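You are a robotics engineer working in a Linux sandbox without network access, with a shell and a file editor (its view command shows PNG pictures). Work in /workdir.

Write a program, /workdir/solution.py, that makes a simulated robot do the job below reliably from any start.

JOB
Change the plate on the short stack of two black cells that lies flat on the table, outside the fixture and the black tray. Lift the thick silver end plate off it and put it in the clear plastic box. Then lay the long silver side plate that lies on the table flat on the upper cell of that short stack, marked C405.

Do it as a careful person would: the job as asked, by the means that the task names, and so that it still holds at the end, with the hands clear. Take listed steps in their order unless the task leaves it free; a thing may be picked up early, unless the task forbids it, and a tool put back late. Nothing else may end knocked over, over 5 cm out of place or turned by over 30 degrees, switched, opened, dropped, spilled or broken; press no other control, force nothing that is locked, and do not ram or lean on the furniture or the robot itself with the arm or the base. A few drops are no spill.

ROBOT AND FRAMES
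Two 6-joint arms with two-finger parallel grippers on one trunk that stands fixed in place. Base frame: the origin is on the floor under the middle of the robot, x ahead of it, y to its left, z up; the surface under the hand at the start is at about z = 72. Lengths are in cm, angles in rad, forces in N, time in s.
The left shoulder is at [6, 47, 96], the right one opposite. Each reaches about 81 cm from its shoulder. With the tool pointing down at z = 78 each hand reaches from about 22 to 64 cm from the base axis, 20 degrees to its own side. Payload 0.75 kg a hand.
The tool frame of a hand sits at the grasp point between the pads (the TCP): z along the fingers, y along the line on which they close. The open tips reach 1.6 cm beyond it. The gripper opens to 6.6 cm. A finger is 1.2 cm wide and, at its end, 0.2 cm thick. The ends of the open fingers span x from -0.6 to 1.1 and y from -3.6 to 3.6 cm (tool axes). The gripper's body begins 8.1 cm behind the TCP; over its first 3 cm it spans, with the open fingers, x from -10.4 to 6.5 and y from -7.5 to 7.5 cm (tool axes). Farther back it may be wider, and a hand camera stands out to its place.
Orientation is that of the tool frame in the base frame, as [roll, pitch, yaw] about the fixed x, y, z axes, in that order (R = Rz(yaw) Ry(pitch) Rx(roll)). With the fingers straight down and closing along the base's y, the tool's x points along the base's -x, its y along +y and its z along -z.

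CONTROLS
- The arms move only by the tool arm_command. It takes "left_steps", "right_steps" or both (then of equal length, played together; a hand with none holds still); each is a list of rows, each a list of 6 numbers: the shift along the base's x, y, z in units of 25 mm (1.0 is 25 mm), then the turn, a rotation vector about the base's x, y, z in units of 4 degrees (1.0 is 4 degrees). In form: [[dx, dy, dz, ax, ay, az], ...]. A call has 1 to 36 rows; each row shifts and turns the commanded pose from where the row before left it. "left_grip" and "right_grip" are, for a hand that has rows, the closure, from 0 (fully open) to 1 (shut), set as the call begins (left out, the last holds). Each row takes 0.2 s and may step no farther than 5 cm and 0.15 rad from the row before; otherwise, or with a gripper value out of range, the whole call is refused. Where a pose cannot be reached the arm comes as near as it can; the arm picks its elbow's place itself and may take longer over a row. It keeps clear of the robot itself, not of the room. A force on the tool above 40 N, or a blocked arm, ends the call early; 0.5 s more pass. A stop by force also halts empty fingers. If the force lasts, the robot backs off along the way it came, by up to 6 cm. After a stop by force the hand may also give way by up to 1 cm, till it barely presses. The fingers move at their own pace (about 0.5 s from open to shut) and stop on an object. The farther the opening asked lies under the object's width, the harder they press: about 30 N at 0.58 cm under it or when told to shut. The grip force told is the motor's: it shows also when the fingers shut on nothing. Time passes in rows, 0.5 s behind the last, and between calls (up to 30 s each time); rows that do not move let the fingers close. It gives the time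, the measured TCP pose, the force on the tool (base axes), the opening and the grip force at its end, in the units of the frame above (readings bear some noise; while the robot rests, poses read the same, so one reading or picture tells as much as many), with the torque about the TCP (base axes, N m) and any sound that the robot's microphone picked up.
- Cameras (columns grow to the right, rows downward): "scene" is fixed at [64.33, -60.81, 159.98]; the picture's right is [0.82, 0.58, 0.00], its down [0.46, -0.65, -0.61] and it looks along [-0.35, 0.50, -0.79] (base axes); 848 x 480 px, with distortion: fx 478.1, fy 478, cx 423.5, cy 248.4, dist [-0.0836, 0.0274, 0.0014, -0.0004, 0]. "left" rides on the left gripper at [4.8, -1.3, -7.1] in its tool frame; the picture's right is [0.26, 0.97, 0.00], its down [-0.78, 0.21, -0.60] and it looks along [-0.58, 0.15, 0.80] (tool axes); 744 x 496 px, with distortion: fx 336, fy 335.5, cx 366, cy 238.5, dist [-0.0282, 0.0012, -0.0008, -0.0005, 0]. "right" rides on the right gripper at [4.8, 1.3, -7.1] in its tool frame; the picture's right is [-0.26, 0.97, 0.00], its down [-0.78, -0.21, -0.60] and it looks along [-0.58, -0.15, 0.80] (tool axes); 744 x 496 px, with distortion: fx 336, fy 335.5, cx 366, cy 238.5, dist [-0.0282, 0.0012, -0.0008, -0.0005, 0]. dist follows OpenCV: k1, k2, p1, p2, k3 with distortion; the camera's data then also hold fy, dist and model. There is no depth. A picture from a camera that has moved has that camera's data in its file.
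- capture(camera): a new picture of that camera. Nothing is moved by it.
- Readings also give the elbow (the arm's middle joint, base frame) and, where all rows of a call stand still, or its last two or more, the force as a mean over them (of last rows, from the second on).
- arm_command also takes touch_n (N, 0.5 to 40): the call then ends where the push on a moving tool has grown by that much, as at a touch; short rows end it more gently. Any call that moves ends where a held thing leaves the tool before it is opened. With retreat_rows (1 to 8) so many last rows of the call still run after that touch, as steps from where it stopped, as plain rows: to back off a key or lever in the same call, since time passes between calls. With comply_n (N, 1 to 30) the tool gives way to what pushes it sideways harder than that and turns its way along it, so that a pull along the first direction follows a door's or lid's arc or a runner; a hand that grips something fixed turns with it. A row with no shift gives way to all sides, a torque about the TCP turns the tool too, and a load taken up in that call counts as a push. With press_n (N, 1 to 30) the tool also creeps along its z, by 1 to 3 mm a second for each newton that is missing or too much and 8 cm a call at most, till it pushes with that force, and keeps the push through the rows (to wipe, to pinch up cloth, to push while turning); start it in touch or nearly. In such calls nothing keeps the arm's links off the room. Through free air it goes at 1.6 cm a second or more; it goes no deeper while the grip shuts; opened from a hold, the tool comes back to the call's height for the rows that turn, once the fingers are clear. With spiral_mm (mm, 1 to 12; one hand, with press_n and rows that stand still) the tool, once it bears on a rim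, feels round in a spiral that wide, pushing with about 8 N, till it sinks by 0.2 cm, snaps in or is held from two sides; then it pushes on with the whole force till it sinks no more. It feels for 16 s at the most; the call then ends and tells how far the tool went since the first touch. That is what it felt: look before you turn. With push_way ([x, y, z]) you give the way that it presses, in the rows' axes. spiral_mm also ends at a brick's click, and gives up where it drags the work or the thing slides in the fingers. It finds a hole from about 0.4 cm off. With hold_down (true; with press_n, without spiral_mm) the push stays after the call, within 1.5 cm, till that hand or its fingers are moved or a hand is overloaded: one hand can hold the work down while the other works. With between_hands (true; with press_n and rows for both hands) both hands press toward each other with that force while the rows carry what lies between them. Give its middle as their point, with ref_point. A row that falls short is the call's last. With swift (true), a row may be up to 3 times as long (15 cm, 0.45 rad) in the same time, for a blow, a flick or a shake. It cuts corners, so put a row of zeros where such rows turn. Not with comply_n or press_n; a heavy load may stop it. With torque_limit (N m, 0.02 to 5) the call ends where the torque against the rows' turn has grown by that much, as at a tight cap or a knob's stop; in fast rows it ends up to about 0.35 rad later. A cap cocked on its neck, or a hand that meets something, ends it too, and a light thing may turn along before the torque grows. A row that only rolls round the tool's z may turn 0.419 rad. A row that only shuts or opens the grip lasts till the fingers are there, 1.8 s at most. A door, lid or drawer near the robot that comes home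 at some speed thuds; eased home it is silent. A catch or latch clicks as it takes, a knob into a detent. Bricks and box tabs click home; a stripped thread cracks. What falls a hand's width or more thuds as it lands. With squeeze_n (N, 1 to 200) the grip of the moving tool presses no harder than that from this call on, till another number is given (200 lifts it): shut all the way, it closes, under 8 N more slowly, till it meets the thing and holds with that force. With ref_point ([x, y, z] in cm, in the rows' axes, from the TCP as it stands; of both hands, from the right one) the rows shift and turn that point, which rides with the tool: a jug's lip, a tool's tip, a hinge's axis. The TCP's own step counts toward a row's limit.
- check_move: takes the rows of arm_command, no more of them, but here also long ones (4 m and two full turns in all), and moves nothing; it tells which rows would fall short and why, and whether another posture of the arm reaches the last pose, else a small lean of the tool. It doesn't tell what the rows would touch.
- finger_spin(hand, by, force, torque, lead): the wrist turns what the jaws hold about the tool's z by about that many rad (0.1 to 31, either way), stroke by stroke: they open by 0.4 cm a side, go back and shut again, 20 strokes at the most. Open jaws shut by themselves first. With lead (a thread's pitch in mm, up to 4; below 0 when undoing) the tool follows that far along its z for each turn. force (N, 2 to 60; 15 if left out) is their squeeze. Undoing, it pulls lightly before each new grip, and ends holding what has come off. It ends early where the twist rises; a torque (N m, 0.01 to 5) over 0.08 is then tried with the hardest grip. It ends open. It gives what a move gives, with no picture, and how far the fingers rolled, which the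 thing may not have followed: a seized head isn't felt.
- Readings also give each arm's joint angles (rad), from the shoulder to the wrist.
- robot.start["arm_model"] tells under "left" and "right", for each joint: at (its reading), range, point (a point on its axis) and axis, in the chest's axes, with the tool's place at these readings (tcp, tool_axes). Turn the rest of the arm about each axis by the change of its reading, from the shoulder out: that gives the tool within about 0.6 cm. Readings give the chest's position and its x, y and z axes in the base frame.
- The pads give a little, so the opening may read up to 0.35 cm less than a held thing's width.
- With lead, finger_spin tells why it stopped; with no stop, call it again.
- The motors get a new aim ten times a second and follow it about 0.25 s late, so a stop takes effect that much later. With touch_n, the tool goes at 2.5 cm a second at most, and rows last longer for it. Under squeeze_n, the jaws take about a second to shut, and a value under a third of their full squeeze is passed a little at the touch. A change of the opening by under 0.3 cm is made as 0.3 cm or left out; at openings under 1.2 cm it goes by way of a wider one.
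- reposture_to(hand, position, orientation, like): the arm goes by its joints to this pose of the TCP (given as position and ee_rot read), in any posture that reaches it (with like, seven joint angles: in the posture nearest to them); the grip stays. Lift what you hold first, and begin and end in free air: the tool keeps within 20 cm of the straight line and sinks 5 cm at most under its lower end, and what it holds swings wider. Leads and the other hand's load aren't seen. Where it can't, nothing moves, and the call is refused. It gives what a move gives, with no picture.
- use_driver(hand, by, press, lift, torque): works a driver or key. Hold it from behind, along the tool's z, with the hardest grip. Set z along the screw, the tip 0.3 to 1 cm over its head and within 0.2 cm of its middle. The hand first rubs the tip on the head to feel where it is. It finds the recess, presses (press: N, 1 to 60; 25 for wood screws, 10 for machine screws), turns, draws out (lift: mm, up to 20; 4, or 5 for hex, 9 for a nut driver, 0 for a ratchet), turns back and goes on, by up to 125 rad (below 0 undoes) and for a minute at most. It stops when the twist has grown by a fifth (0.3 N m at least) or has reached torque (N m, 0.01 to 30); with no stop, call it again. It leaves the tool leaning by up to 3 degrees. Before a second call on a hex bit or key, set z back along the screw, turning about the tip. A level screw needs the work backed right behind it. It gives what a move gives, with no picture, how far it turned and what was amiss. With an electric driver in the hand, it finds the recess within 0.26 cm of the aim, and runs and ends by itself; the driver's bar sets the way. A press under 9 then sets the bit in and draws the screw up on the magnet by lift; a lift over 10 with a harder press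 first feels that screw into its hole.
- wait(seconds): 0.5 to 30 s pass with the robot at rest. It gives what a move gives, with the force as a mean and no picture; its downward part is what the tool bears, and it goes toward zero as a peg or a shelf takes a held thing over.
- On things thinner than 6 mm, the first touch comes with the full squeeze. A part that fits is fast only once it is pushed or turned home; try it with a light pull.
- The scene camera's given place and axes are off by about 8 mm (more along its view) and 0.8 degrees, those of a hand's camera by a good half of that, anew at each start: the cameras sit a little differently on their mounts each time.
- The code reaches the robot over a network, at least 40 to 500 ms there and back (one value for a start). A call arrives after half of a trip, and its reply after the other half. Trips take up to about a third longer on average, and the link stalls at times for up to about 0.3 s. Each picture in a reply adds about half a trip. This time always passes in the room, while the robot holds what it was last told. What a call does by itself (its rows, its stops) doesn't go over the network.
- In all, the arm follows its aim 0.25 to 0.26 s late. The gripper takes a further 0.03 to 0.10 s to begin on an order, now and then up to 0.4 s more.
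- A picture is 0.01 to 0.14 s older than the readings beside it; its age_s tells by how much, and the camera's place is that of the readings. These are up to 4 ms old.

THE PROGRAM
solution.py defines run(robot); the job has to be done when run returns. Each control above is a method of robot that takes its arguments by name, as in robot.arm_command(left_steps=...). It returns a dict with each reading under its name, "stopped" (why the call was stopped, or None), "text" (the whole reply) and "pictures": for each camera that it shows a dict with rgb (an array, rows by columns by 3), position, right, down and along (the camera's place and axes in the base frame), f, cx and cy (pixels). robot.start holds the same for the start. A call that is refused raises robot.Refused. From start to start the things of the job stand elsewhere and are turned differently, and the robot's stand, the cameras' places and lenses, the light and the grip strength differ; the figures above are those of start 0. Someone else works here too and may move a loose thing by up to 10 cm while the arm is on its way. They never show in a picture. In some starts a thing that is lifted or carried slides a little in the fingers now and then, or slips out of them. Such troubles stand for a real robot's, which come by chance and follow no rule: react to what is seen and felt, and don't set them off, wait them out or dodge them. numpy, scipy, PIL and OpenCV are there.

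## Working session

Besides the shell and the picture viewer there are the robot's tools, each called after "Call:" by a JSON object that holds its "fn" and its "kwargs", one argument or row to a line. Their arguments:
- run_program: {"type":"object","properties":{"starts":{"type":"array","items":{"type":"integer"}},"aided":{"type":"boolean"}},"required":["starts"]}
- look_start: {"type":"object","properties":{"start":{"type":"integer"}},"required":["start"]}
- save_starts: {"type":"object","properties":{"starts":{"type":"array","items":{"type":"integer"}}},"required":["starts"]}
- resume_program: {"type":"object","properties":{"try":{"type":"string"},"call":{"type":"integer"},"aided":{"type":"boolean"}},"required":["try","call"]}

Start 0 reads:
t: 0.0
left_position: [27.86, 8.05, 106.75]
left_ee_rot: [3.131, -0.009, 3.14]
left_ft_force: [0.1, -0.3, 0.1]
left_ft_torque: [0.03, 0.0, -0.03]
left_grip_width: 6.59
left_grip_force: 0.1
left_joint angles: [1.058, 0.325, 0.0, 1.107, 0.002, 1.724, 1.056]
left_elbow: [13.5, 33.7, 122.48]
right_position: [30.13, -18.65, 113.58]
right_ee_rot: [-3.135, -0.007, 3.141]
right_ft_force: [0.9, -0.4, -0.3]
right_ft_torque: [-0.04, -0.01, -0.01]
right_grip_width: 6.59
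right_grip_force: 0.1
right_joint angles: [0.864, 0.089, 0.0, 1.204, 0.002, 1.859, 0.864]
right_elbow: [11.59, -40.49, 125.4]
chest position: [-0.02, -0.01, 96.0]
chest axes: [[1.0, -0.0002, 0.0], [0.0002, 1.0, 0.0], [0.0, 0.0, 1.0]]
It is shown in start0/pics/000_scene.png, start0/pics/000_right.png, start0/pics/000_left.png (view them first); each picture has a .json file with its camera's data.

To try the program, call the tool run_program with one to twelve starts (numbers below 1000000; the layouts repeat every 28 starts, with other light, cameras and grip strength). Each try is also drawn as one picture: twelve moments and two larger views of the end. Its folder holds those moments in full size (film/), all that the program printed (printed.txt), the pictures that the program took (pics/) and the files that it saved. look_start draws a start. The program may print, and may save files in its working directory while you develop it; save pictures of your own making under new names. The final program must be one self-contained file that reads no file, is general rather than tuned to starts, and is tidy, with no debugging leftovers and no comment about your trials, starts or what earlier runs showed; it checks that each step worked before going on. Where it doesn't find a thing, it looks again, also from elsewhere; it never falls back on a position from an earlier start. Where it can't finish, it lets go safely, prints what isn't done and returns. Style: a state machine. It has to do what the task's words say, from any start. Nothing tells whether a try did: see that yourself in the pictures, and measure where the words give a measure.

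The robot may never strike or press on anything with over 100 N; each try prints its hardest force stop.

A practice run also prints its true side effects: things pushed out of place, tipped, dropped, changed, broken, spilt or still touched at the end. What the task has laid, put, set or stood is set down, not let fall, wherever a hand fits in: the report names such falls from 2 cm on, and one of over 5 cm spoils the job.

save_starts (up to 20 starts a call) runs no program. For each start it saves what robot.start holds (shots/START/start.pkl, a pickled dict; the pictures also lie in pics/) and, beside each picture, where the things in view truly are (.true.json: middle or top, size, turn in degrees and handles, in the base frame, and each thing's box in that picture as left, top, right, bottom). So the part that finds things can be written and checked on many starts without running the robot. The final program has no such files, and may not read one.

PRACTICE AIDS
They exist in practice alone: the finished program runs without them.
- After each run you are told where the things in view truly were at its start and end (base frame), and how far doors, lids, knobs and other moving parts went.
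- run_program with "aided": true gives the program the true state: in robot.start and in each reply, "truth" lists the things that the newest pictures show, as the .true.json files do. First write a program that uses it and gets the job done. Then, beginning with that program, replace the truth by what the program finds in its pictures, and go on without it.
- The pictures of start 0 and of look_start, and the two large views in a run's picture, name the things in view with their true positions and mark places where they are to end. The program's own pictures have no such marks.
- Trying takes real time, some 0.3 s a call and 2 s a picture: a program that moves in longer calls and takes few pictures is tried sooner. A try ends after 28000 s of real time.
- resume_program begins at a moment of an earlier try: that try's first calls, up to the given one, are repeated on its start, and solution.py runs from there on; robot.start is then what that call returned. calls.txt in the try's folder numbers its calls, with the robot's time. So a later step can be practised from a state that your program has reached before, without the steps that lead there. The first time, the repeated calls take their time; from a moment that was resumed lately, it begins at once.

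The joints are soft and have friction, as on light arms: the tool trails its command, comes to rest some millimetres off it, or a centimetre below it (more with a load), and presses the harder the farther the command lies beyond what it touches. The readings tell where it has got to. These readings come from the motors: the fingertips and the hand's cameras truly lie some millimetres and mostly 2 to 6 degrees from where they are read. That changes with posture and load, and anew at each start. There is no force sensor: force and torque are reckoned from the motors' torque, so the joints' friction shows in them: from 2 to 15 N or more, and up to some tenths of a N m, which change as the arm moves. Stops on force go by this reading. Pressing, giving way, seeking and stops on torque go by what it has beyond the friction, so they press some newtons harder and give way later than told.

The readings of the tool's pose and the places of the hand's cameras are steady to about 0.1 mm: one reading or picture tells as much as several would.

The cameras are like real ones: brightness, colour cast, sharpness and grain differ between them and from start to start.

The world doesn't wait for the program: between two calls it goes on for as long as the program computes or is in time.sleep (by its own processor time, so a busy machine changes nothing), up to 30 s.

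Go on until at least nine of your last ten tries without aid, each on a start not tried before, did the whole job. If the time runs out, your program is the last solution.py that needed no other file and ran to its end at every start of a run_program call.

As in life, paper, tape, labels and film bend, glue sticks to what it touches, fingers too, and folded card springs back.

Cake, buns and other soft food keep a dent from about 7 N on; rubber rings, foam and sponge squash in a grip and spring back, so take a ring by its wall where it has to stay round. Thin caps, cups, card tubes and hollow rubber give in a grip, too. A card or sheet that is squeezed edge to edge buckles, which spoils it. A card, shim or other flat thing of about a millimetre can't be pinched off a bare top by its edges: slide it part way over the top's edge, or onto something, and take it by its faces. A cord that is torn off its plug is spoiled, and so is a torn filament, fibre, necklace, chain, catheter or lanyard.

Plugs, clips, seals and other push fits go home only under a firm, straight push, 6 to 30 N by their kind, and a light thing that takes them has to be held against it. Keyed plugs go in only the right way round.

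```bash
cd /workdir; ls -laR . | head -50; cat start0/pics/*.json; nproc; free -g; python3 -c "import cv2, scipy, numpy; print(cv2.__version__, scipy.__version__, numpy.__version__)"
```

```text
.:
total 16
drwxr-xr-x  4 agent agent 4096 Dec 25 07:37 .
drwxr-xr-x 22 root  root  4096 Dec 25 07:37 ..
drwxr-xr-x  2 agent agent 4096 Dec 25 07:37 pics
drwxr-xr-x  3 agent agent 4096 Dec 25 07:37 start0

./pics:
total 8
drwxr-xr-x 2 agent agent 4096 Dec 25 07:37 .
drwxr-xr-x 4 agent agent 4096 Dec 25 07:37 ..

./start0:
total 12
drwxr-xr-x 3 agent agent 4096 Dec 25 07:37 .
drwxr-xr-x 4 agent agent 4096 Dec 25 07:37 ..
drwxr-xr-x 2 agent agent 4096 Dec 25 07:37 pics

./start0/pics:
total 1608
drwxr-xr-x 2 agent agent   4096 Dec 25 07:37 .
drwxr-xr-x 3 agent agent   4096 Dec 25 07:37 ..
-rw-r--r-- 1 agent agent    275 Jan  1  1970 000_left.json
-rw-r--r-- 1 agent agent 441408 Jan  1  1970 000_left.png
-rw-r--r-- 1 agent agent    276 Jan  1  1970 000_right.json
-rw-r--r-- 1 agent agent 573693 Jan  1  1970 000_right.png
-rw-r--r-- 1 agent agent    274 Jan  1  1970 000_scene.json
-rw-r--r-- 1 agent agent 605206 Jan  1  1970 000_scene.png
{"position": [23.11, 6.73, 113.82], "right": [-0.2539, 0.9671, 0.0119], "down": [0.7806, 0.1975, 0.5931], "along": [0.5711, 0.1599, -0.8051], "f": 336.0, "cx": 366.0, "cy": 238.5, "fy": 335.5, "dist": [-0.0282, 0.0012, -0.0008, -0.0005, 0], "model": "radial", "age_s": 0.029}{"position": [25.28, -17.4, 120.73], "right": [0.2562, 0.9666, -0.0087], "down": [0.78, -0.2014, 0.5925], "along": [0.5709, -0.1586, -0.8055], "f": 336.0, "cx": 366.0, "cy": 238.5, "fy": 335.5, "dist": [-0.0282, 0.0012, -0.0008, -0.0005, 0], "model": "radial", "age_s": 0.034}{"position": [64.33, -60.81, 159.98], "right": [0.8155, 0.5788, 0.0], "down": [0.4584, -0.6458, -0.6106],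 "along": [-0.3534, 0.498, -0.7919], "f": 478.1, "cx": 423.5, "cy": 248.4, "fy": 478.0, "dist": [-0.0836, 0.0274, 0.0014, -0.0004, 0], "model": "radial", "age_s": 0.037}2
               total        used        free      shared  buff/cache   available
Mem:               3           0           3           0           0           3
Swap:              0           0           0
4.12.0 1.16.1 2.3.5
```

View /workdir/start0/pics/000_scene.png

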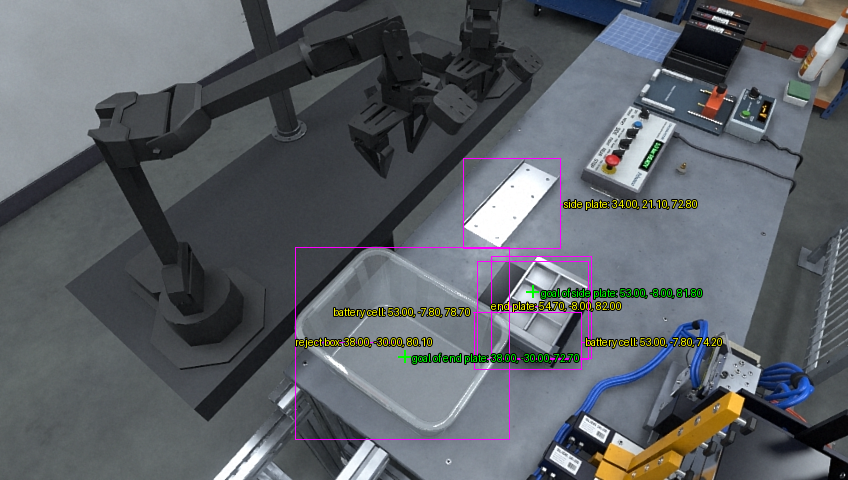

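View /workdir/start0/pics/000_right.png

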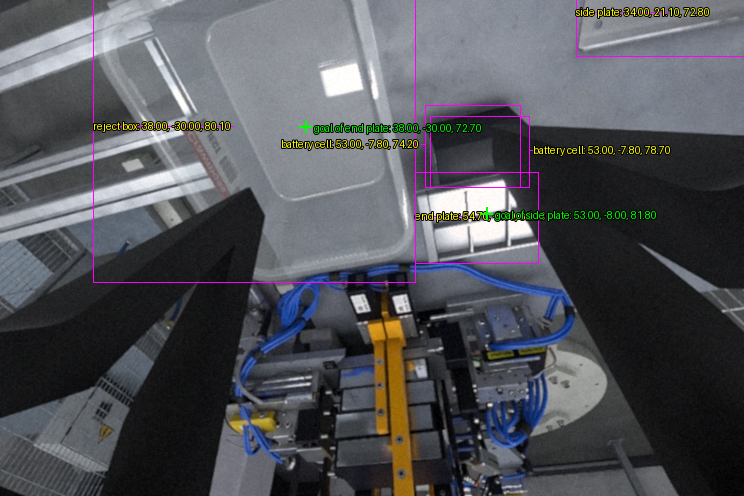

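View /workdir/start0/pics/000_left.png

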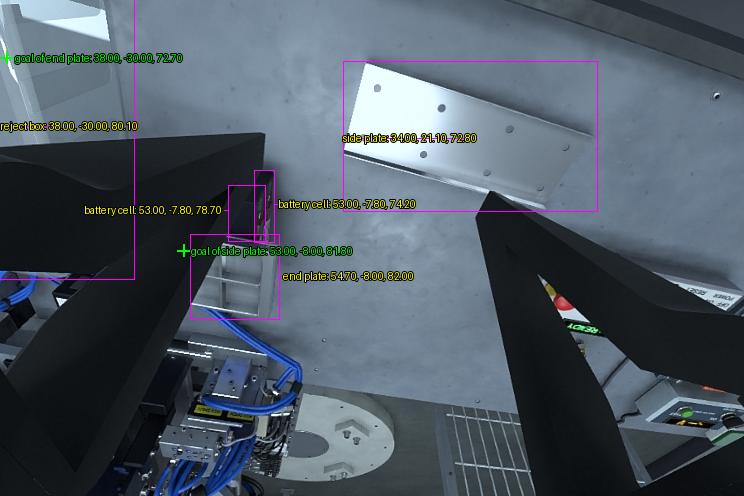

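Call:
{"fn": "save_starts", "kwargs": {
  "starts": [0,1,2,3,4,5,6,7,8,9,10,11,12,13,14,15,16,17,18,19]
}}

```text
shots/0: start.pkl, pics/000_scene.true.json, pics/000_right.true.json, pics/000_left.true.json
shots/1: start.pkl, pics/000_scene.true.json, pics/000_right.true.json, pics/000_left.true.json
shots/2: start.pkl, pics/000_scene.true.json, pics/000_right.true.json, pics/000_left.true.json
shots/3: start.pkl, pics/000_scene.true.json, pics/000_right.true.json, pics/000_left.true.json
shots/4: start.pkl, pics/000_scene.true.json, pics/000_right.true.json, pics/000_left.true.json
shots/5: start.pkl, pics/000_scene.true.json, pics/000_right.true.json, pics/000_left.true.json
shots/6: start.pkl, pics/000_scene.true.json, pics/000_right.true.json, pics/000_left.true.json
shots/7: start.pkl, pics/000_scene.true.json, pics/000_right.true.json, pics/000_left.true.json
shots/8: start.pkl, pics/000_scene.true.json, pics/000_right.true.json, pics/000_left.true.json
shots/9: start.pkl, pics/000_scene.true.json, pics/000_right.true.json, pics/000_left.true.json
shots/10: start.pkl, pics/000_scene.true.json, pics/000_right.true.json, pics/000_left.true.json
shots/11: start.pkl, pics/000_scene.true.json, pics/000_right.true.json, pics/000_left.true.json
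shots/12: start.pkl, pics/000_scene.true.json, pics/000_right.true.json, pics/000_left.true.json
shots/13: start.pkl, pics/000_scene.true.json, pics/000_right.true.json, pics/000_left.true.json
shots/14: start.pkl, pics/000_scene.true.json, pics/000_right.true.json, pics/000_left.true.json
shots/15: start.pkl, pics/000_scene.true.json, pics/000_right.true.json, pics/000_left.true.json
shots/16: start.pkl, pics/000_scene.true.json, pics/000_right.true.json, pics/000_left.true.json
shots/17: start.pkl, pics/000_scene.true.json, pics/000_right.true.json, pics/000_left.true.json
shots/18: start.pkl, pics/000_scene.true.json, pics/000_right.true.json, pics/000_left.true.json
shots/19: start.pkl, pics/000_scene.true.json, pics/000_right.true.json, pics/000_left.true.json
```

```bash
cd /workdir; ls -R shots/0; cat shots/0/pics/000_scene.true.json; echo; python3 -c "
import pickle, numpy as np
d=pickle.load(open('shots/0/start.pkl','rb'))
def show(d,ind=0):
    for k,v in d.items():
        if isinstance(v,dict):
            print(' '*ind+k+':'); show(v,ind+2)
        elif isinstance(v,np.ndarray): print(' '*ind+k,v.shape,v.dtype)
        else: print(' '*ind+k,repr(v))
show(d)
"
```

```text
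shots/0:
pics
start.pkl

shots/0/pics:
000_left.json
000_left.png
000_left.true.json
000_right.json
000_right.png
000_right.true.json
000_scene.json
000_scene.png
000_scene.true.json
{"time_s": 0.0, "things": [{"name": "end plate", "centre": [54.7, -8.0, 82.0], "size": [18.2, 11.8, 2.0], "yaw": -90.0, "tilt": 0, "foot_top_z": [81.0, 83.0], "box": [491, 256, 591, 358]}, {"name": "reject box", "centre": [38.0, -30.0, 80.1], "size": [32.1, 24.1, 16.2], "yaw": 0.0, "tilt": 0, "foot_top_z": [72.0, 88.2], "box": [295, 247, 509, 439]}, {"name": "side plate", "centre": [34.0, 21.1, 72.8], "size": [29.0, 10.8, 1.6], "yaw": 88.0, "tilt": 0, "foot_top_z": [72.0, 73.6], "box": [463, 158, 560, 248]}, {"name": "battery cell", "centre": [53.0, -7.8, 78.7], "size": [18.2, 12.2, 4.5], "yaw": 0.0, "tilt": 0, "foot_top_z": [76.5, 81.0], "box": [477, 261, 588, 359]}, {"name": "battery cell", "centre": [53.0, -7.8, 74.2], "size": [18.2, 12.2, 4.5], "yaw": 0.0, "tilt": 0, "foot_top_z": [72.0, 76.5], "box": [474, 312, 581, 369]}]}
stopped None
text 't: 0.0\nleft_position: [27.86, 8.05, 106.75]\nleft_ee_rot: [3.131, -0.009, 3.14]\nleft_ft_force: [0.1, -0.3, 0.1]\nleft_ft_torque: [0.03, 0.0, -0.03]\nleft_grip_width: 6.59\nleft_grip_force: 0.1\nleft_joint angles: [1.058, 0.325, 0.0, 1.107, 0.002, 1.724, 1.056]\nleft_elbow: [13.5, 33.7, 122.48]\nright_position: [30.13, -18.65, 113.58]\nright_ee_rot: [-3.135, -0.007, 3.141]\nright_ft_force: [0.9, -0.4, -0.3]\nright_ft_torque: [-0.04, -0.01, -0.01]\nright_grip_width: 6.59\nright_grip_force: 0.1\nright_joint angles: [0.864, 0.089, 0.0, 1.204, 0.002, 1.859, 0.864]\nright_elbow: [11.59, -40.49, 125.4]\nchest position: [-0.02, -0.01, 96.0]\nchest axes: [[1.0, -0.0002, 0.0], [0.0002, 1.0, 0.0], [0.0, 0.0, 1.0]]'
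t 0.0
left_position [27.86, 8.05, 106.75]
left_ee_rot [3.131, -0.009, 3.14]
left_ft_force [0.1, -0.3, 0.1]
left_ft_torque [0.03, 0.0, -0.03]
left_grip_width 6.59
left_grip_force 0.1
left_joint angles [1.058, 0.325, 0.0, 1.107, 0.002, 1.724, 1.056]
left_elbow [13.5, 33.7, 122.48]
right_position [30.13, -18.65, 113.58]
right_ee_rot [-3.135, -0.007, 3.141]
right_ft_force [0.9, -0.4, -0.3]
right_ft_torque [-0.04, -0.01, -0.01]
right_grip_width 6.59
right_grip_force 0.1
right_joint angles [0.864, 0.089, 0.0, 1.204, 0.002, 1.859, 0.864]
right_elbow [11.59, -40.49, 125.4]
chest position [-0.02, -0.01, 96.0]
chest axes [[1.0, -0.0002, 0.0], [0.0002, 1.0, 0.0], [0.0, 0.0, 1.0]]
pictures:
  scene:
    position (3,) float64
    right (3,) float64
    down (3,) float64
    along (3,) float64
    f 478.1
    cx 423.5
    cy 248.4
    fy 478.0
    dist (5,) float64
    model 'radial'
    age_s 0.037
    rgb (480, 848, 3) uint8
  right:
    position (3,) float64
    right (3,) float64
    down (3,) float64
    along (3,) float64
    f 336.0
    cx 366.0
    cy 238.5
    fy 335.5
    dist (5,) float64
    model 'radial'
    age_s 0.034
    rgb (496, 744, 3) uint8
  left:
    position (3,) float64
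    right (3,) float64
    down (3,) float64
    along (3,) float64
    f 336.0
    cx 366.0
    cy 238.5
    fy 335.5
    dist (5,) float64
    model 'radial'
    age_s 0.029
    rgb (496, 744, 3) uint8
arm_model:
  left:
    at [1.05819, 0.32428, 0.0, 1.10671, 0.00244, 1.72386, 1.05627]
    range [[-3.05433, 3.05433], [-1.81514, 1.22173], [0.0, 0.0], [0.03491, 3.10669], [-3.05433, 3.05433], [-1.8326, 2.19911], [-3.05433, 3.05433]]
    point [[6.0, 47.0, -4.8], [6.0, 47.0, 0.0], [6.0, 47.0, 0.0], [13.46, 33.75, 26.54], [23.17, 16.49, 29.32], [28.03, 7.86, 30.72], [27.93, 7.97, 20.24]]
    axis [[0.0, 0.0, -1.0], [0.8715, 0.4904, 0.0], [0.0, 0.0, 0.0], [0.8715, 0.4904, 0.0], [-0.4856, 0.863, -0.1393], [0.8717, 0.4901, -0.0025], [0.0087, -0.0104, 0.9999]]
    slides [False, False, False, False, False, False, False]
    tcp [27.86, 8.07, 10.74]
    tool_axes [[-1.0, 0.0014, 0.0079], [0.0015, 0.9999, 0.0104], [-0.0079, 0.0104, -0.9999]]
  right:
    at [0.86481, 0.08919, 0.0, 1.20445, 0.00192, 1.85912, 0.86411]
    range [[-3.05433, 3.05433], [-1.81514, 1.22173], [0.0, 0.0], [0.03491, 3.10669], [-3.05433, 3.05433], [-1.8326, 2.19911], [-3.05433, 3.05433]]
    point [[6.0, -47.0, -4.81], [6.0, -47.0, 0.0], [6.0, -47.0, 0.0], [11.58, -40.45, 29.35], [24.06, -25.82, 34.82], [30.3, -18.5, 37.56], [30.21, -18.57, 27.09]]
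    axis [[0.0, 0.0, 1.0], [-0.761, 0.6488, 0.0], [0.0, 0.0, 0.0], [-0.761, 0.6488, 0.0], [0.624, 0.7319, 0.2737], [-0.7613, 0.6484, 0.0018], [-0.0086, -0.0074, -0.9999]]
    slides [False, False, False, False, False, False, False]
    tcp [30.14, -18.64, 17.59]
    tool_axes [[-1.0, -0.0004, 0.0078], [-0.0004, 1.0, -0.0074], [-0.0078, -0.0074, -0.9999]]
```

Call:
{"fn": "save_starts", "kwargs": {
  "starts": [20,21,22,23,24,25,26,27,28,29,30,31,32,33,34,35,36,37,38,39]
}}

```text
shots/20: start.pkl, pics/000_scene.true.json, pics/000_right.true.json, pics/000_left.true.json
shots/21: start.pkl, pics/000_scene.true.json, pics/000_right.true.json, pics/000_left.true.json
shots/22: start.pkl, pics/000_scene.true.json, pics/000_right.true.json, pics/000_left.true.json
shots/23: start.pkl, pics/000_scene.true.json, pics/000_right.true.json, pics/000_left.true.json
shots/24: start.pkl, pics/000_scene.true.json, pics/000_right.true.json, pics/000_left.true.json
shots/25: start.pkl, pics/000_scene.true.json, pics/000_right.true.json, pics/000_left.true.json
shots/26: start.pkl, pics/000_scene.true.json, pics/000_right.true.json, pics/000_left.true.json
shots/27: start.pkl, pics/000_scene.true.json, pics/000_right.true.json, pics/000_left.true.json
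shots/28: start.pkl, pics/000_scene.true.json, pics/000_right.true.json, pics/000_left.true.json
shots/29: start.pkl, pics/000_scene.true.json, pics/000_right.true.json, pics/000_left.true.json
shots/30: start.pkl, pics/000_scene.true.json, pics/000_right.true.json, pics/000_left.true.json
shots/31: start.pkl, pics/000_scene.true.json, pics/000_right.true.json, pics/000_left.true.json
shots/32: start.pkl, pics/000_scene.true.json, pics/000_right.true.json, pics/000_left.true.json
shots/33: start.pkl, pics/000_scene.true.json, pics/000_right.true.json, pics/000_left.true.json
shots/34: start.pkl, pics/000_scene.true.json, pics/000_right.true.json, pics/000_left.true.json
shots/35: start.pkl, pics/000_scene.true.json, pics/000_right.true.json, pics/000_left.true.json
shots/36: start.pkl, pics/000_scene.true.json, pics/000_right.true.json, pics/000_left.true.json
shots/37: start.pkl, pics/000_scene.true.json, pics/000_right.true.json, pics/000_left.true.json
shots/38: start.pkl, pics/000_scene.true.json, pics/000_right.true.json, pics/000_left.true.json
shots/39: start.pkl, pics/000_scene.true.json, pics/000_right.true.json, pics/000_left.true.json
```

```bash
cd /workdir; cat > tab.py <<'E'
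import json,pickle,sys
for s in range(40):
    t=json.load(open(f'shots/{s}/pics/000_scene.true.json'))['things']
    d=pickle.load(open(f'shots/{s}/start.pkl','rb'))
    print(s,'L',d['left_position'],'R',d['right_position'],'cam',d['pictures']['scene']['position'].round(0), 'chest',d['chest position'], d['arm_model']['left']['point'][1])
    for x in t: print('    ',x['name'],x['centre'],x['size'],x['yaw'],x['tilt'],x['foot_top_z'], {k:v for k,v in x.items() if k not in('name','centre','size','yaw','tilt','foot_top_z','box')})
E
python3 tab.py | head -180
```

```text
0 L [27.86, 8.05, 106.75] R [30.13, -18.65, 113.58] cam [ 64. -61. 160.] chest [-0.02, -0.01, 96.0] [6.0, 47.0, 0.0]
     end plate [54.7, -8.0, 82.0] [18.2, 11.8, 2.0] -90.0 0 [81.0, 83.0] {}
     reject box [38.0, -30.0, 80.1] [32.1, 24.1, 16.2] 0.0 0 [72.0, 88.2] {}
     side plate [34.0, 21.1, 72.8] [29.0, 10.8, 1.6] 88.0 0 [72.0, 73.6] {}
     battery cell [53.0, -7.8, 78.7] [18.2, 12.2, 4.5] 0.0 0 [76.5, 81.0] {}
     battery cell [53.0, -7.8, 74.2] [18.2, 12.2, 4.5] 0.0 0 [72.0, 76.5] {}
1 L [27.06, 10.39, 106.77] R [32.04, -15.07, 106.84] cam [ 44.   4. 188.] chest [0.02, 0.01, 96.01] [6.0, 47.0, 0.0]
     end plate [59.8, -3.0, 82.0] [18.2, 11.8, 2.0] -90.0 0 [81.0, 83.0] {}
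     reject box [38.5, -29.2, 80.1] [32.1, 24.1, 16.2] -8.0 0 [72.0, 88.2] {}
     side plate [50.8, 22.9, 72.8] [29.0, 10.8, 1.6] 130.0 0 [72.0, 73.6] {}
     battery cell [58.0, -2.8, 78.7] [18.2, 12.2, 4.5] 0.0 0 [76.5, 81.0] {}
     battery cell [58.0, -2.8, 74.2] [18.2, 12.2, 4.5] 0.0 0 [72.0, 76.5] {}
2 L [27.3, 9.96, 106.77] R [31.17, -16.79, 106.81] cam [ 70.  54. 148.] chest [-0.0, 0.0, 96.0] [6.0, 47.0, 0.0]
     end plate [59.8, -3.0, 82.0] [18.2, 11.8, 2.0] -90.0 0 [81.0, 83.0] {}
     reject box [43.0, -25.0, 80.1] [32.1, 24.1, 16.2] 0.0 0 [72.0, 88.2] {}
     side plate [49.6, 14.7, 72.8] [29.0, 10.8, 1.6] 21.0 0 [72.0, 73.6] {}
     battery cell [58.0, -2.8, 78.7] [18.2, 12.2, 4.5] 0.0 0 [76.5, 81.0] {}
     battery cell [58.0, -2.8, 74.2] [18.2, 12.2, 4.5] 0.0 0 [72.0, 76.5] {}
3 L [31.53, 16.1, 106.79] R [27.14, -10.26, 109.49] cam [ 39. -53. 163.] chest [-0.0, 0.0, 96.0] [6.0, 47.0, 0.0]
     end plate [59.8, 2.0, 82.0] [18.2, 11.8, 2.0] -90.0 0 [81.0, 83.0] {}
     reject box [43.0, -20.0, 80.1] [32.1, 24.1, 16.2] 0.0 0 [72.0, 88.2] {}
     side plate [51.3, 34.5, 72.8] [29.0, 10.8, 1.6] 178.0 0 [72.0, 73.6] {}
     battery cell [58.0, 2.2, 78.7] [18.2, 12.2, 4.5] 0.0 0 [76.5, 81.0] {}
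     battery cell [58.0, 2.2, 74.2] [18.2, 12.2, 4.5] 0.0 0 [72.0, 76.5] {}
4 L [27.42, 9.57, 106.71] R [26.35, -12.12, 109.93] cam [141. -18. 161.] chest [-0.03, 0.02, 96.0] [6.0, 47.0, 0.0]
     end plate [54.8, -3.0, 82.0] [18.2, 11.8, 2.0] -90.0 0 [81.0, 83.0] {}
     reject box [38.0, -25.0, 80.1] [32.1, 24.1, 16.2] 0.0 0 [72.0, 88.2] {}
     side plate [54.1, 15.3, 72.8] [29.0, 10.8, 1.6] 3.0 0 [72.0, 73.6] {}
     battery cell [53.0, -2.8, 78.7] [18.2, 12.2, 4.5] 0.0 0 [76.5, 81.0] {}
     battery cell [53.0, -2.8, 74.2] [18.2, 12.2, 4.5] 0.0 0 [72.0, 76.5] {}
5 L [27.67, 8.73, 106.72] R [27.26, -9.93, 111.42] cam [ 69.  51. 166.] chest [0.0, 0.0, 95.98] [6.0, 47.0, 0.0]
     end plate [59.8, -3.0, 82.0] [18.2, 11.8, 2.0] -90.0 0 [81.0, 83.0] {}
     reject box [34.8, -26.6, 80.1] [32.1, 24.1, 16.2] -89.0 0 [72.0, 88.2] {}
     side plate [37.8, 24.3, 72.8] [29.0, 10.8, 1.6] -103.0 0 [72.0, 73.6] {}
     battery cell [58.0, -2.8, 78.7] [18.2, 12.2, 4.5] 0.0 0 [76.5, 81.0] {}
6 L [28.19, 6.9, 109.62] R [26.12, -12.69, 111.82] cam [ 68. -52. 169.] chest [-0.01, 0.0, 96.01] [6.0, 47.0, 0.0]
     end plate [59.8, -8.0, 82.0] [18.2, 11.8, 2.0] -90.0 0 [81.0, 83.0] {}
     reject box [43.0, -30.0, 80.1] [32.1, 24.1, 16.2] 0.0 0 [72.0, 88.2] {}
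     side plate [39.1, 17.2, 72.8] [29.0, 10.8, 1.6] -122.0 0 [72.0, 73.6] {}
     battery cell [58.0, -7.8, 78.7] [18.2, 12.2, 4.5] 0.0 0 [76.5, 81.0] {}
7 L [28.37, 6.05, 106.67] R [33.18, -25.52, 110.54] cam [ 60. -60. 164.] chest [0.0, 0.01, 95.98] [6.0, 47.0, 0.0]
     end plate [54.8, -8.0, 82.0] [18.2, 11.8, 2.0] -90.0 0 [81.0, 83.0] {}
     reject box [38.0, -30.0, 80.1] [32.1, 24.1, 16.2] 0.0 0 [72.0, 88.2] {}
     side plate [37.3, 14.3, 72.8] [29.0, 10.8, 1.6] 127.0 0 [72.0, 73.6] {}
     battery cell [53.0, -7.8, 78.7] [18.2, 12.2, 4.5] 0.0 0 [76.5, 81.0] {}
     battery cell [53.0, -7.8, 74.2] [18.2, 12.2, 4.5] 0.0 0 [72.0, 76.5] {}
8 L [28.41, 6.07, 106.68] R [31.02, -17.1, 106.84] cam [ 59. -22. 183.] chest [-0.01, -0.0, 96.02] [6.0, 47.0, 0.0]
     end plate [54.8, -8.0, 82.0] [18.2, 11.8, 2.0] -90.0 0 [81.0, 83.0] {}
     reject box [38.0, -30.0, 80.1] [32.1, 24.1, 16.2] 0.0 0 [72.0, 88.2] {}
     side plate [48.5, 23.9, 72.8] [29.0, 10.8, 1.6] 137.0 0 [72.0, 73.6] {}
     battery cell [53.0, -7.8, 78.7] [18.2, 12.2, 4.5] 0.0 0 [76.5, 81.0] {}
     battery cell [53.0, -7.8, 74.2] [18.2, 12.2, 4.5] 0.0 0 [72.0, 76.5] {}
9 L [26.34, 12.28, 109.62] R [27.14, -10.2, 106.77] cam [ 60.  52. 171.] chest [0.0, -0.01, 96.0] [6.0, 47.0, 0.0]
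     end plate [54.8, -3.0, 82.0] [18.2, 11.8, 2.0] -90.0 0 [81.0, 83.0] {}
     reject box [38.0, -25.0, 80.1] [32.1, 24.1, 16.2] 0.0 0 [72.0, 88.2] {}
     side plate [35.4, 29.7, 72.8] [29.0, 10.8, 1.6] 153.0 0 [72.0, 73.6] {}
     battery cell [53.0, -2.8, 78.7] [18.2, 12.2, 4.5] 0.0 0 [76.5, 81.0] {}
     battery cell [53.0, -2.8, 74.2] [18.2, 12.2, 4.5] 0.0 0 [72.0, 76.5] {}
10 L [31.76, 15.8, 106.84] R [31.17, -16.8, 106.88] cam [ 50.  27. 177.] chest [0.01, -0.0, 95.99] [6.0, 47.0, 0.0]
     end plate [54.8, -3.0, 82.0] [18.2, 11.8, 2.0] -90.0 0 [81.0, 83.0] {}
     reject box [38.0, -25.0, 80.1] [32.1, 24.1, 16.2] 0.0 0 [72.0, 88.2] {}
     side plate [51.2, 24.1, 72.8] [29.0, 10.8, 1.6] -171.0 0 [72.0, 73.6] {}
     battery cell [53.0, -2.8, 78.7] [18.2, 12.2, 4.5] 0.0 0 [76.5, 81.0] {}
     battery cell [53.0, -2.8, 74.2] [18.2, 12.2, 4.5] 0.0 0 [72.0, 76.5] {}
11 L [26.56, 11.64, 106.81] R [26.46, -11.94, 112.18] cam [ 55.  71. 143.] chest [-0.01, -0.0, 95.99] [6.0, 47.0, 0.0]
     end plate [49.8, -3.0, 82.0] [18.2, 11.8, 2.0] -90.0 0 [81.0, 83.0] {}
     reject box [35.4, -29.0, 80.1] [32.1, 24.1, 16.2] -10.0 0 [72.0, 88.2] {}
     side plate [34.6, 20.1, 72.8] [29.0, 10.8, 1.6] -49.0 0 [72.0, 73.6] {}
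     battery cell [48.0, -2.8, 78.7] [18.2, 12.2, 4.5] 0.0 0 [76.5, 81.0] {}
     battery cell [48.0, -2.8, 74.2] [18.2, 12.2, 4.5] 0.0 0 [72.0, 76.5] {}
12 L [26.89, 10.9, 106.76] R [26.72, -11.27, 106.81] cam [121.  13. 141.] chest [-0.01, 0.01, 95.99] [6.0, 47.0, 0.0]
     end plate [54.8, -3.0, 82.0] [18.2, 11.8, 2.0] -90.0 0 [81.0, 83.0] {}
     reject box [34.9, -30.7, 80.1] [32.1, 24.1, 16.2] -180.0 0 [72.0, 88.2] {}
     side plate [57.8, 30.0, 72.8] [29.0, 10.8, 1.6] -159.0 0 [72.0, 73.6] {}
     battery cell [53.0, -2.8, 78.7] [18.2, 12.2, 4.5] 0.0 0 [76.5, 81.0] {}
     battery cell [53.0, -2.8, 74.2] [18.2, 12.2, 4.5] 0.0 0 [72.0, 76.5] {}
13 L [27.18, 10.15, 109.32] R [28.89, -20.5, 112.45] cam [ 58. -68. 158.] chest [-0.01, 0.01, 95.98] [6.0, 47.0, 0.0]
     end plate [59.8, -8.0, 82.0] [18.2, 11.8, 2.0] -90.0 0 [81.0, 83.0] {}
     reject box [43.0, -30.0, 80.1] [32.1, 24.1, 16.2] 0.0 0 [72.0, 88.2] {}
     side plate [57.7, 19.5, 72.8] [29.0, 10.8, 1.6] 91.0 0 [72.0, 73.6] {}
     battery cell [58.0, -7.8, 78.7] [18.2, 12.2, 4.5] 0.0 0 [76.5, 81.0] {}
14 L [28.15, 7.13, 109.33] R [31.24, -16.63, 106.88] cam [ 51.  99. 165.] chest [0.0, 0.01, 96.0] [6.0, 47.0, 0.0]
     end plate [49.8, -3.0, 82.0] [18.2, 11.8, 2.0] -90.0 0 [81.0, 83.0] {}
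     reject box [34.0, -30.2, 80.1] [32.1, 24.1, 16.2] 1.0 0 [72.0, 88.2] {}
     side plate [33.4, 19.2, 72.8] [29.0, 10.8, 1.6] 50.0 0 [72.0, 73.6] {}
     battery cell [48.0, -2.8, 78.7] [18.2, 12.2, 4.5] 0.0 0 [76.5, 81.0] {}
     battery cell [48.0, -2.8, 74.2] [18.2, 12.2, 4.5] 0.0 0 [72.0, 76.5] {}
15 L [27.44, 9.54, 106.83] R [31.05, -17.01, 106.86] cam [ 52.  10. 218.] chest [0.0, -0.01, 96.01] [6.0, 47.0, 0.0]
     end plate [54.8, -3.0, 82.0] [18.2, 11.8, 2.0] -90.0 0 [81.0, 83.0] {}
     reject box [38.0, -25.0, 80.1] [32.1, 24.1, 16.2] 0.0 0 [72.0, 88.2] {}
     side plate [42.7, 20.7, 72.8] [29.0, 10.8, 1.6] -73.0 0 [72.0, 73.6] {}
     battery cell [53.0, -2.8, 78.7] [18.2, 12.2, 4.5] 0.0 0 [76.5, 81.0] {}
     battery cell [53.0, -2.8, 74.2] [18.2, 12.2, 4.5] 0.0 0 [72.0, 76.5] {}
16 L [31.27, 16.65, 106.78] R [31.21, -16.76, 108.84] cam [ 30. -13. 185.] chest [-0.0, -0.02, 95.99] [6.0, 47.0, 0.0]
     end plate [59.8, -3.0, 82.0] [18.2, 11.8, 2.0] -90.0 0 [81.0, 83.0] {}
     reject box [43.0, -25.0, 80.1] [32.1, 24.1, 16.2] 0.0 0 [72.0, 88.2] {}
     side plate [42.5, 28.3, 72.8] [29.0, 10.8, 1.6] 91.0 0 [72.0, 73.6] {}
     battery cell [58.0, -2.8, 78.7] [18.2, 12.2, 4.5] 0.0 0 [76.5, 81.0] {}
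17 L [27.76, 8.42, 106.84] R [35.92, -21.5, 106.82] cam [ 48.  20. 185.] chest [-0.02, -0.01, 96.01] [6.0, 47.0, 0.0]
     end plate [54.8, -3.0, 82.0] [18.2, 11.8, 2.0] -90.0 0 [81.0, 83.0] {}
     reject box [40.1, -29.0, 80.1] [32.1, 24.1, 16.2] 4.0 0 [72.0, 88.2] {}
     side plate [57.9, 21.2, 72.8] [29.0, 10.8, 1.6] 87.0 0 [72.0, 73.6] {}
     battery cell [53.0, -2.8, 78.7] [18.2, 12.2, 4.5] 0.0 0 [76.5, 81.0] {}
     battery cell [53.0, -2.8, 74.2] [18.2, 12.2, 4.5] 0.0 0 [72.0, 76.5] {}
18 L [27.8, 8.3, 106.69] R [26.83, -10.97, 106.74] cam [ 27.  69. 150.] chest [-0.01, -0.01, 96.02] [6.0, 47.0, 0.0]
     end plate [54.8, -3.0, 82.0] [18.2, 11.8, 2.0] -90.0 0 [81.0, 83.0] {}
     reject box [38.0, -25.0, 80.1] [32.1, 24.1, 16.2] 0.0 0 [72.0, 88.2] {}
     side plate [38.5, 20.2, 72.8] [29.0, 10.8, 1.6] -111.0 0 [72.0, 73.6] {}
     battery cell [53.0, -2.8, 78.7] [18.2, 12.2, 4.5] 0.0 0 [76.5, 81.0] {}
     battery cell [53.0, -2.8, 74.2] [18.2, 12.2, 4.5] 0.0 0 [72.0, 76.5] {}
19 L [27.21, 10.17, 106.78] R [27.65, -8.65, 106.77] cam [ 72.  56. 158.] chest [-0.01, 0.0, 95.99] [6.0, 47.0, 0.0]
     end plate [59.8, 2.0, 82.0] [18.2, 11.8, 2.0] -90.0 0 [81.0, 83.0] {}
     reject box [43.0, -20.0, 80.1] [32.1, 24.1, 16.2] 0.0 0 [72.0, 88.2] {}
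     side plate [60.7, 26.6, 72.8] [29.0, 10.8, 1.6] 179.0 0 [72.0, 73.6] {}
     battery cell [58.0, 2.2, 78.7] [18.2, 12.2, 4.5] 0.0 0 [76.5, 81.0] {}
20 L [26.3, 12.29, 109.31] R [31.39, -16.45, 111.13] cam [ 72.  13. 219.] chest [0.01, -0.0, 95.99] [6.0, 47.0, 0.0]
     end plate [54.8, -3.0, 82.0] [18.2, 11.8, 2.0] -90.0 0 [81.0, 83.0] {}
     reject box [43.5, -25.9, 80.1] [32.1, 24.1, 16.2] -1.0 0 [72.0, 88.2] {}
     side plate [46.6, 32.0, 72.8] [29.0, 10.8, 1.6] -27.0 0 [72.0, 73.6] {}
     battery cell [53.0, -2.8, 78.7] [18.2, 12.2, 4.5] 0.0 0 [76.5, 81.0] {}
21 L [28.25, 6.74, 106.71] R [34.92, -23.05, 106.87] cam [ 54.  58. 158.] chest [-0.01, 0.01, 95.99] [6.0, 47.0, 0.0]
     end plate [54.7, -8.0, 82.0] [18.2, 11.8, 2.0] -90.0 0 [81.0, 83.0] {}
     reject box [38.0, -30.0, 80.1] [32.1, 24.1, 16.2] 0.0 0 [72.0, 88.2] {}
     side plate [34.8, 23.2, 72.8] [29.0, 10.8, 1.6] 7.0 0 [72.0, 73.6] {}
     battery cell [53.0, -7.8, 78.7] [18.2, 12.2, 4.5] 0.0 0 [76.5, 81.0] {}
     battery cell [53.0, -7.8, 74.2] [18.2, 12.2, 4.5] 0.0 0 [72.0, 76.5] {}
22 L [27.42, 9.34, 106.81] R [31.52, -16.18, 106.81] cam [ 39. -81. 153.] chest [0.01, 0.0, 95.98] [6.0, 47.0, 0.0]
     end plate [59.8, -8.0, 82.0] [18.2, 11.8, 2.0] -90.0 0 [81.0, 83.0] {}
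     reject box [42.4, -33.6, 80.1] [32.1, 24.1, 16.2] -4.0 0 [72.0, 88.2] {}
     side plate [65.7, 16.3, 72.8] [29.0, 10.8, 1.6] -1.0 0 [72.0, 73.6] {}
     battery cell [58.0, -7.8, 78.7] [18.2, 12.2, 4.5] 0.0 0 [76.5, 81.0] {}
     battery cell [58.0, -7.8, 74.2] [18.2, 12.2, 4.5] 0.0 0 [72.0, 76.5] {}
23 L [27.65, 8.72, 106.75] R [29.17, -20.09, 110.09] cam [ 73.  29. 168.] chest [0.01, 0.01, 96.0] [6.0, 47.0, 0.0]
     end plate [54.8, -8.0, 82.0] [18.2, 11.8, 2.0] -90.0 0 [81.0, 83.0] {}
     reject box [34.9, -35.0, 80.1] [32.1, 24.1, 16.2] 177.0 0 [72.0, 88.2] {}
     side plate [35.9, 17.1, 72.8] [29.0, 10.8, 1.6] -174.0 0 [72.0, 73.6] {}
     battery cell [53.0, -7.8, 78.7] [18.2, 12.2, 4.5] 0.0 0 [76.5, 81.0] {}
     battery cell [53.0, -7.8, 74.2] [18.2, 12.2, 4.5] 0.0 0 [72.0, 76.5] {}
24 L [27.67, 8.82, 110.24] R [26.4, -11.95, 106.87] cam [ 61. -24. 184.] chest [-0.01, -0.01, 96.0] [6.0, 47.0, 0.0]
     end plate [59.8, -3.0, 82.0] [18.2, 11.8, 2.0] -90.0 0 [81.0, 83.0] {}
     reject box [43.8, -28.9, 80.1] [32.1, 24.1, 16.2] 9.0 0 [72.0, 88.2] {}
     side plate [59.5, 23.1, 72.8] [29.0, 10.8, 1.6] -56.0 0 [72.0, 73.6] {}
     battery cell [58.0, -2.8, 78.7] [18.2, 12.2, 4.5] 0.0 0 [76.5, 81.0] {}
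25 L [26.96, 10.66, 106.76] R [27.32, -9.76, 106.81] cam [ 87.  61. 198.] chest [0.0, -0.01, 95.99] [6.0, 47.0, 0.0]
     end plate [59.8, 2.0, 82.0] [18.2, 11.8, 2.0] -90.0 0 [81.0, 83.0] {}
     reject box [45.1, -24.0, 80.1] [32.1, 24.1, 16.2] -5.0 0 [72.0, 88.2] {}
     side plate [41.5, 26.4, 72.8] [29.0, 10.8, 1.6] 35.0 0 [72.0, 73.6] {}
     battery cell [58.0, 2.2, 78.7] [18.2, 12.2, 4.5] 0.0 0 [76.5, 81.0] {}
26 L [28.42, 5.94, 106.72] R [30.2, -18.59, 113.46] cam [ 71.  27. 165.] chest [-0.02, -0.01, 96.01] [6.0, 47.0, 0.0]
     end plate [54.7, -8.0, 82.0] [18.2, 11.8, 2.0] -90.0 0 [81.0, 83.0] {}
     reject box [38.0, -30.0, 80.1] [32.1, 24.1, 16.2] 0.0 0 [72.0, 88.2] {}
     side plate [45.5, 13.3, 72.8] [29.0, 10.8, 1.6] 13.0 0 [72.0, 73.6] {}
     battery cell [53.0, -7.8, 78.7] [18.2, 12.2, 4.5] 0.0 0 [76.5, 81.0] {}
     battery cell [53.0, -7.8, 74.2] [18.2, 12.2, 4.5] 0.0 0 [72.0, 76.5] {}
27 L [26.2, 12.52, 111.65] R [26.11, -12.71, 110.39] cam [ 24.  12. 192.] chest [0.01, -0.0, 95.99] [6.0, 47.0, 0.0]
     end plate [49.8, -3.0, 82.0] [18.2, 11.8, 2.0] -90.0 0 [81.0, 83.0] {}
     reject box [34.9, -28.8, 80.1] [32.1, 24.1, 16.2] 4.0 0 [72.0, 88.2] {}
     side plate [30.4, 33.6, 72.8] [29.0, 10.8, 1.6] -82.0 0 [72.0, 73.6] {}
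     battery cell [48.0, -2.8, 78.7] [18.2, 12.2, 4.5] 0.0 0 [76.5, 81.0] {}
     battery cell [48.0, -2.8, 74.2] [18.2, 12.2, 4.5] 0.0 0 [72.0, 76.5] {}
28 L [28.53, 5.0, 106.68] R [30.7, -17.63, 106.85] cam [ 24. -16. 221.] chest [0.01, 0.01, 95.99] [6.0, 47.0, 0.0]
     end plate [54.7, -8.0, 82.0] [18.2, 11.8, 2.0] -90.0 0 [81.0, 83.0] {}
     reject box [38.0, -30.0, 80.1] [32.1, 24.1, 16.2] 0.0 0 [72.0, 88.2] {}
     side plate [34.0, 21.1, 72.8] [29.0, 10.8, 1.6] 88.0 0 [72.0, 73.6] {}
     battery cell [53.0, -7.8, 78.7] [18.2, 12.2, 4.5] 0.0 0 [76.5, 81.0] {}
     battery cell [53.0, -7.8, 74.2] [18.2, 12.2, 4.5] 0.0 0 [72.0, 76.5] {}
29 L [26.84, 11.0, 106.8] R [30.56, -17.89, 106.84] cam [ 76.  55. 156.] chest [-0.01, -0.01, 95.99] [6.0, 47.0, 0.0]
     end plate [59.8, -3.0, 82.0] [18.2, 11.8, 2.0] -90.0 0 [81.0, 83.0] {}
     reject box [38.5, -29.2, 80.1] [32.1, 24.1, 16.2] -8.0 0 [72.0, 88.2] {}
     side plate [50.8, 22.9, 72.8] [29.0, 10.8, 1.6] 130.0 0 [72.0, 73.6] {}
     battery cell [58.0, -2.8, 78.7] [18.2, 12.2, 4.5] 0.0 0 [76.5, 81.0] {}
30 L [26.57, 11.77, 106.81] R [30.46, -18.06, 109.13] cam [ 72. -73. 190.] chest [-0.0, 0.01, 96.0] [6.0, 47.0, 0.0]
     end plate [59.8, -3.0, 82.0] [18.2, 11.8, 2.0] -90.0 0 [81.0, 83.0] {}
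     reject box [43.0, -25.0, 80.1] [32.1, 24.1, 16.2] 0.0 0 [72.0, 88.2] {}
     side plate [49.6, 14.7, 72.8] [29.0, 10.8, 1.6] 21.0 0 [72.0, 73.6] {}
     battery cell [58.0, -2.8, 78.7] [18.2, 12.2, 4.5] 0.0 0 [76.5, 81.0] {}
31 L [26.16, 12.51, 110.23] R [27.65, -8.81, 106.83] cam [ 72.  13. 179.] chest [0.01, -0.01, 95.99] [6.0, 47.0, 0.0]
     end plate [59.8, 2.0, 82.0] [18.2, 11.8, 2.0] -90.0 0 [81.0, 83.0] {}
     reject box [43.0, -20.0, 80.1] [32.1, 24.1, 16.2] 0.0 0 [72.0, 88.2] {}
     side plate [51.3, 34.5, 72.8] [29.0, 10.8, 1.6] 178.0 0 [72.0, 73.6] {}Exception ignored on flushing sys.stdout:
BrokenPipeError: [Errno 32] Broken pipe
```

```bash
cd /workdir; mkdir -p view; cat > mont.py <<'E'
import cv2,numpy as np,sys
def mont(files,out,cols=3,scale=1.0,labels=None):
    ims=[]
    for i,f in enumerate(files):
        im=cv2.imread(f) if isinstance(f,str) else f
        im=cv2.resize(im,None,fx=scale,fy=scale,interpolation=cv2.INTER_AREA if scale<1 else cv2.INTER_CUBIC)
        if labels: cv2.putText(im,str(labels[i]),(5,20),0,0.7,(0,255,255),2)
        ims.append(im)
    h=max(i.shape[0] for i in ims); w=max(i.shape[1] for i in ims)
    rows=(len(ims)+cols-1)//cols
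    M=np.zeros((rows*h,cols*w,3),np.uint8)
    for i,im in enumerate(ims):
        r,c=divmod(i,cols); M[r*h:r*h+im.shape[0],c*w:c*w+im.shape[1]]=im
    cv2.imwrite(out,M)
if __name__=='__main__':
    for k in range(3):
        ss=range(k*12,k*12+12)
        mont([f'shots/{s}/pics/000_scene.png' for s in ss],f'view/m{k}.png',3,0.75,list(ss))
E
python3 mont.py
```

```text
(no output)
```

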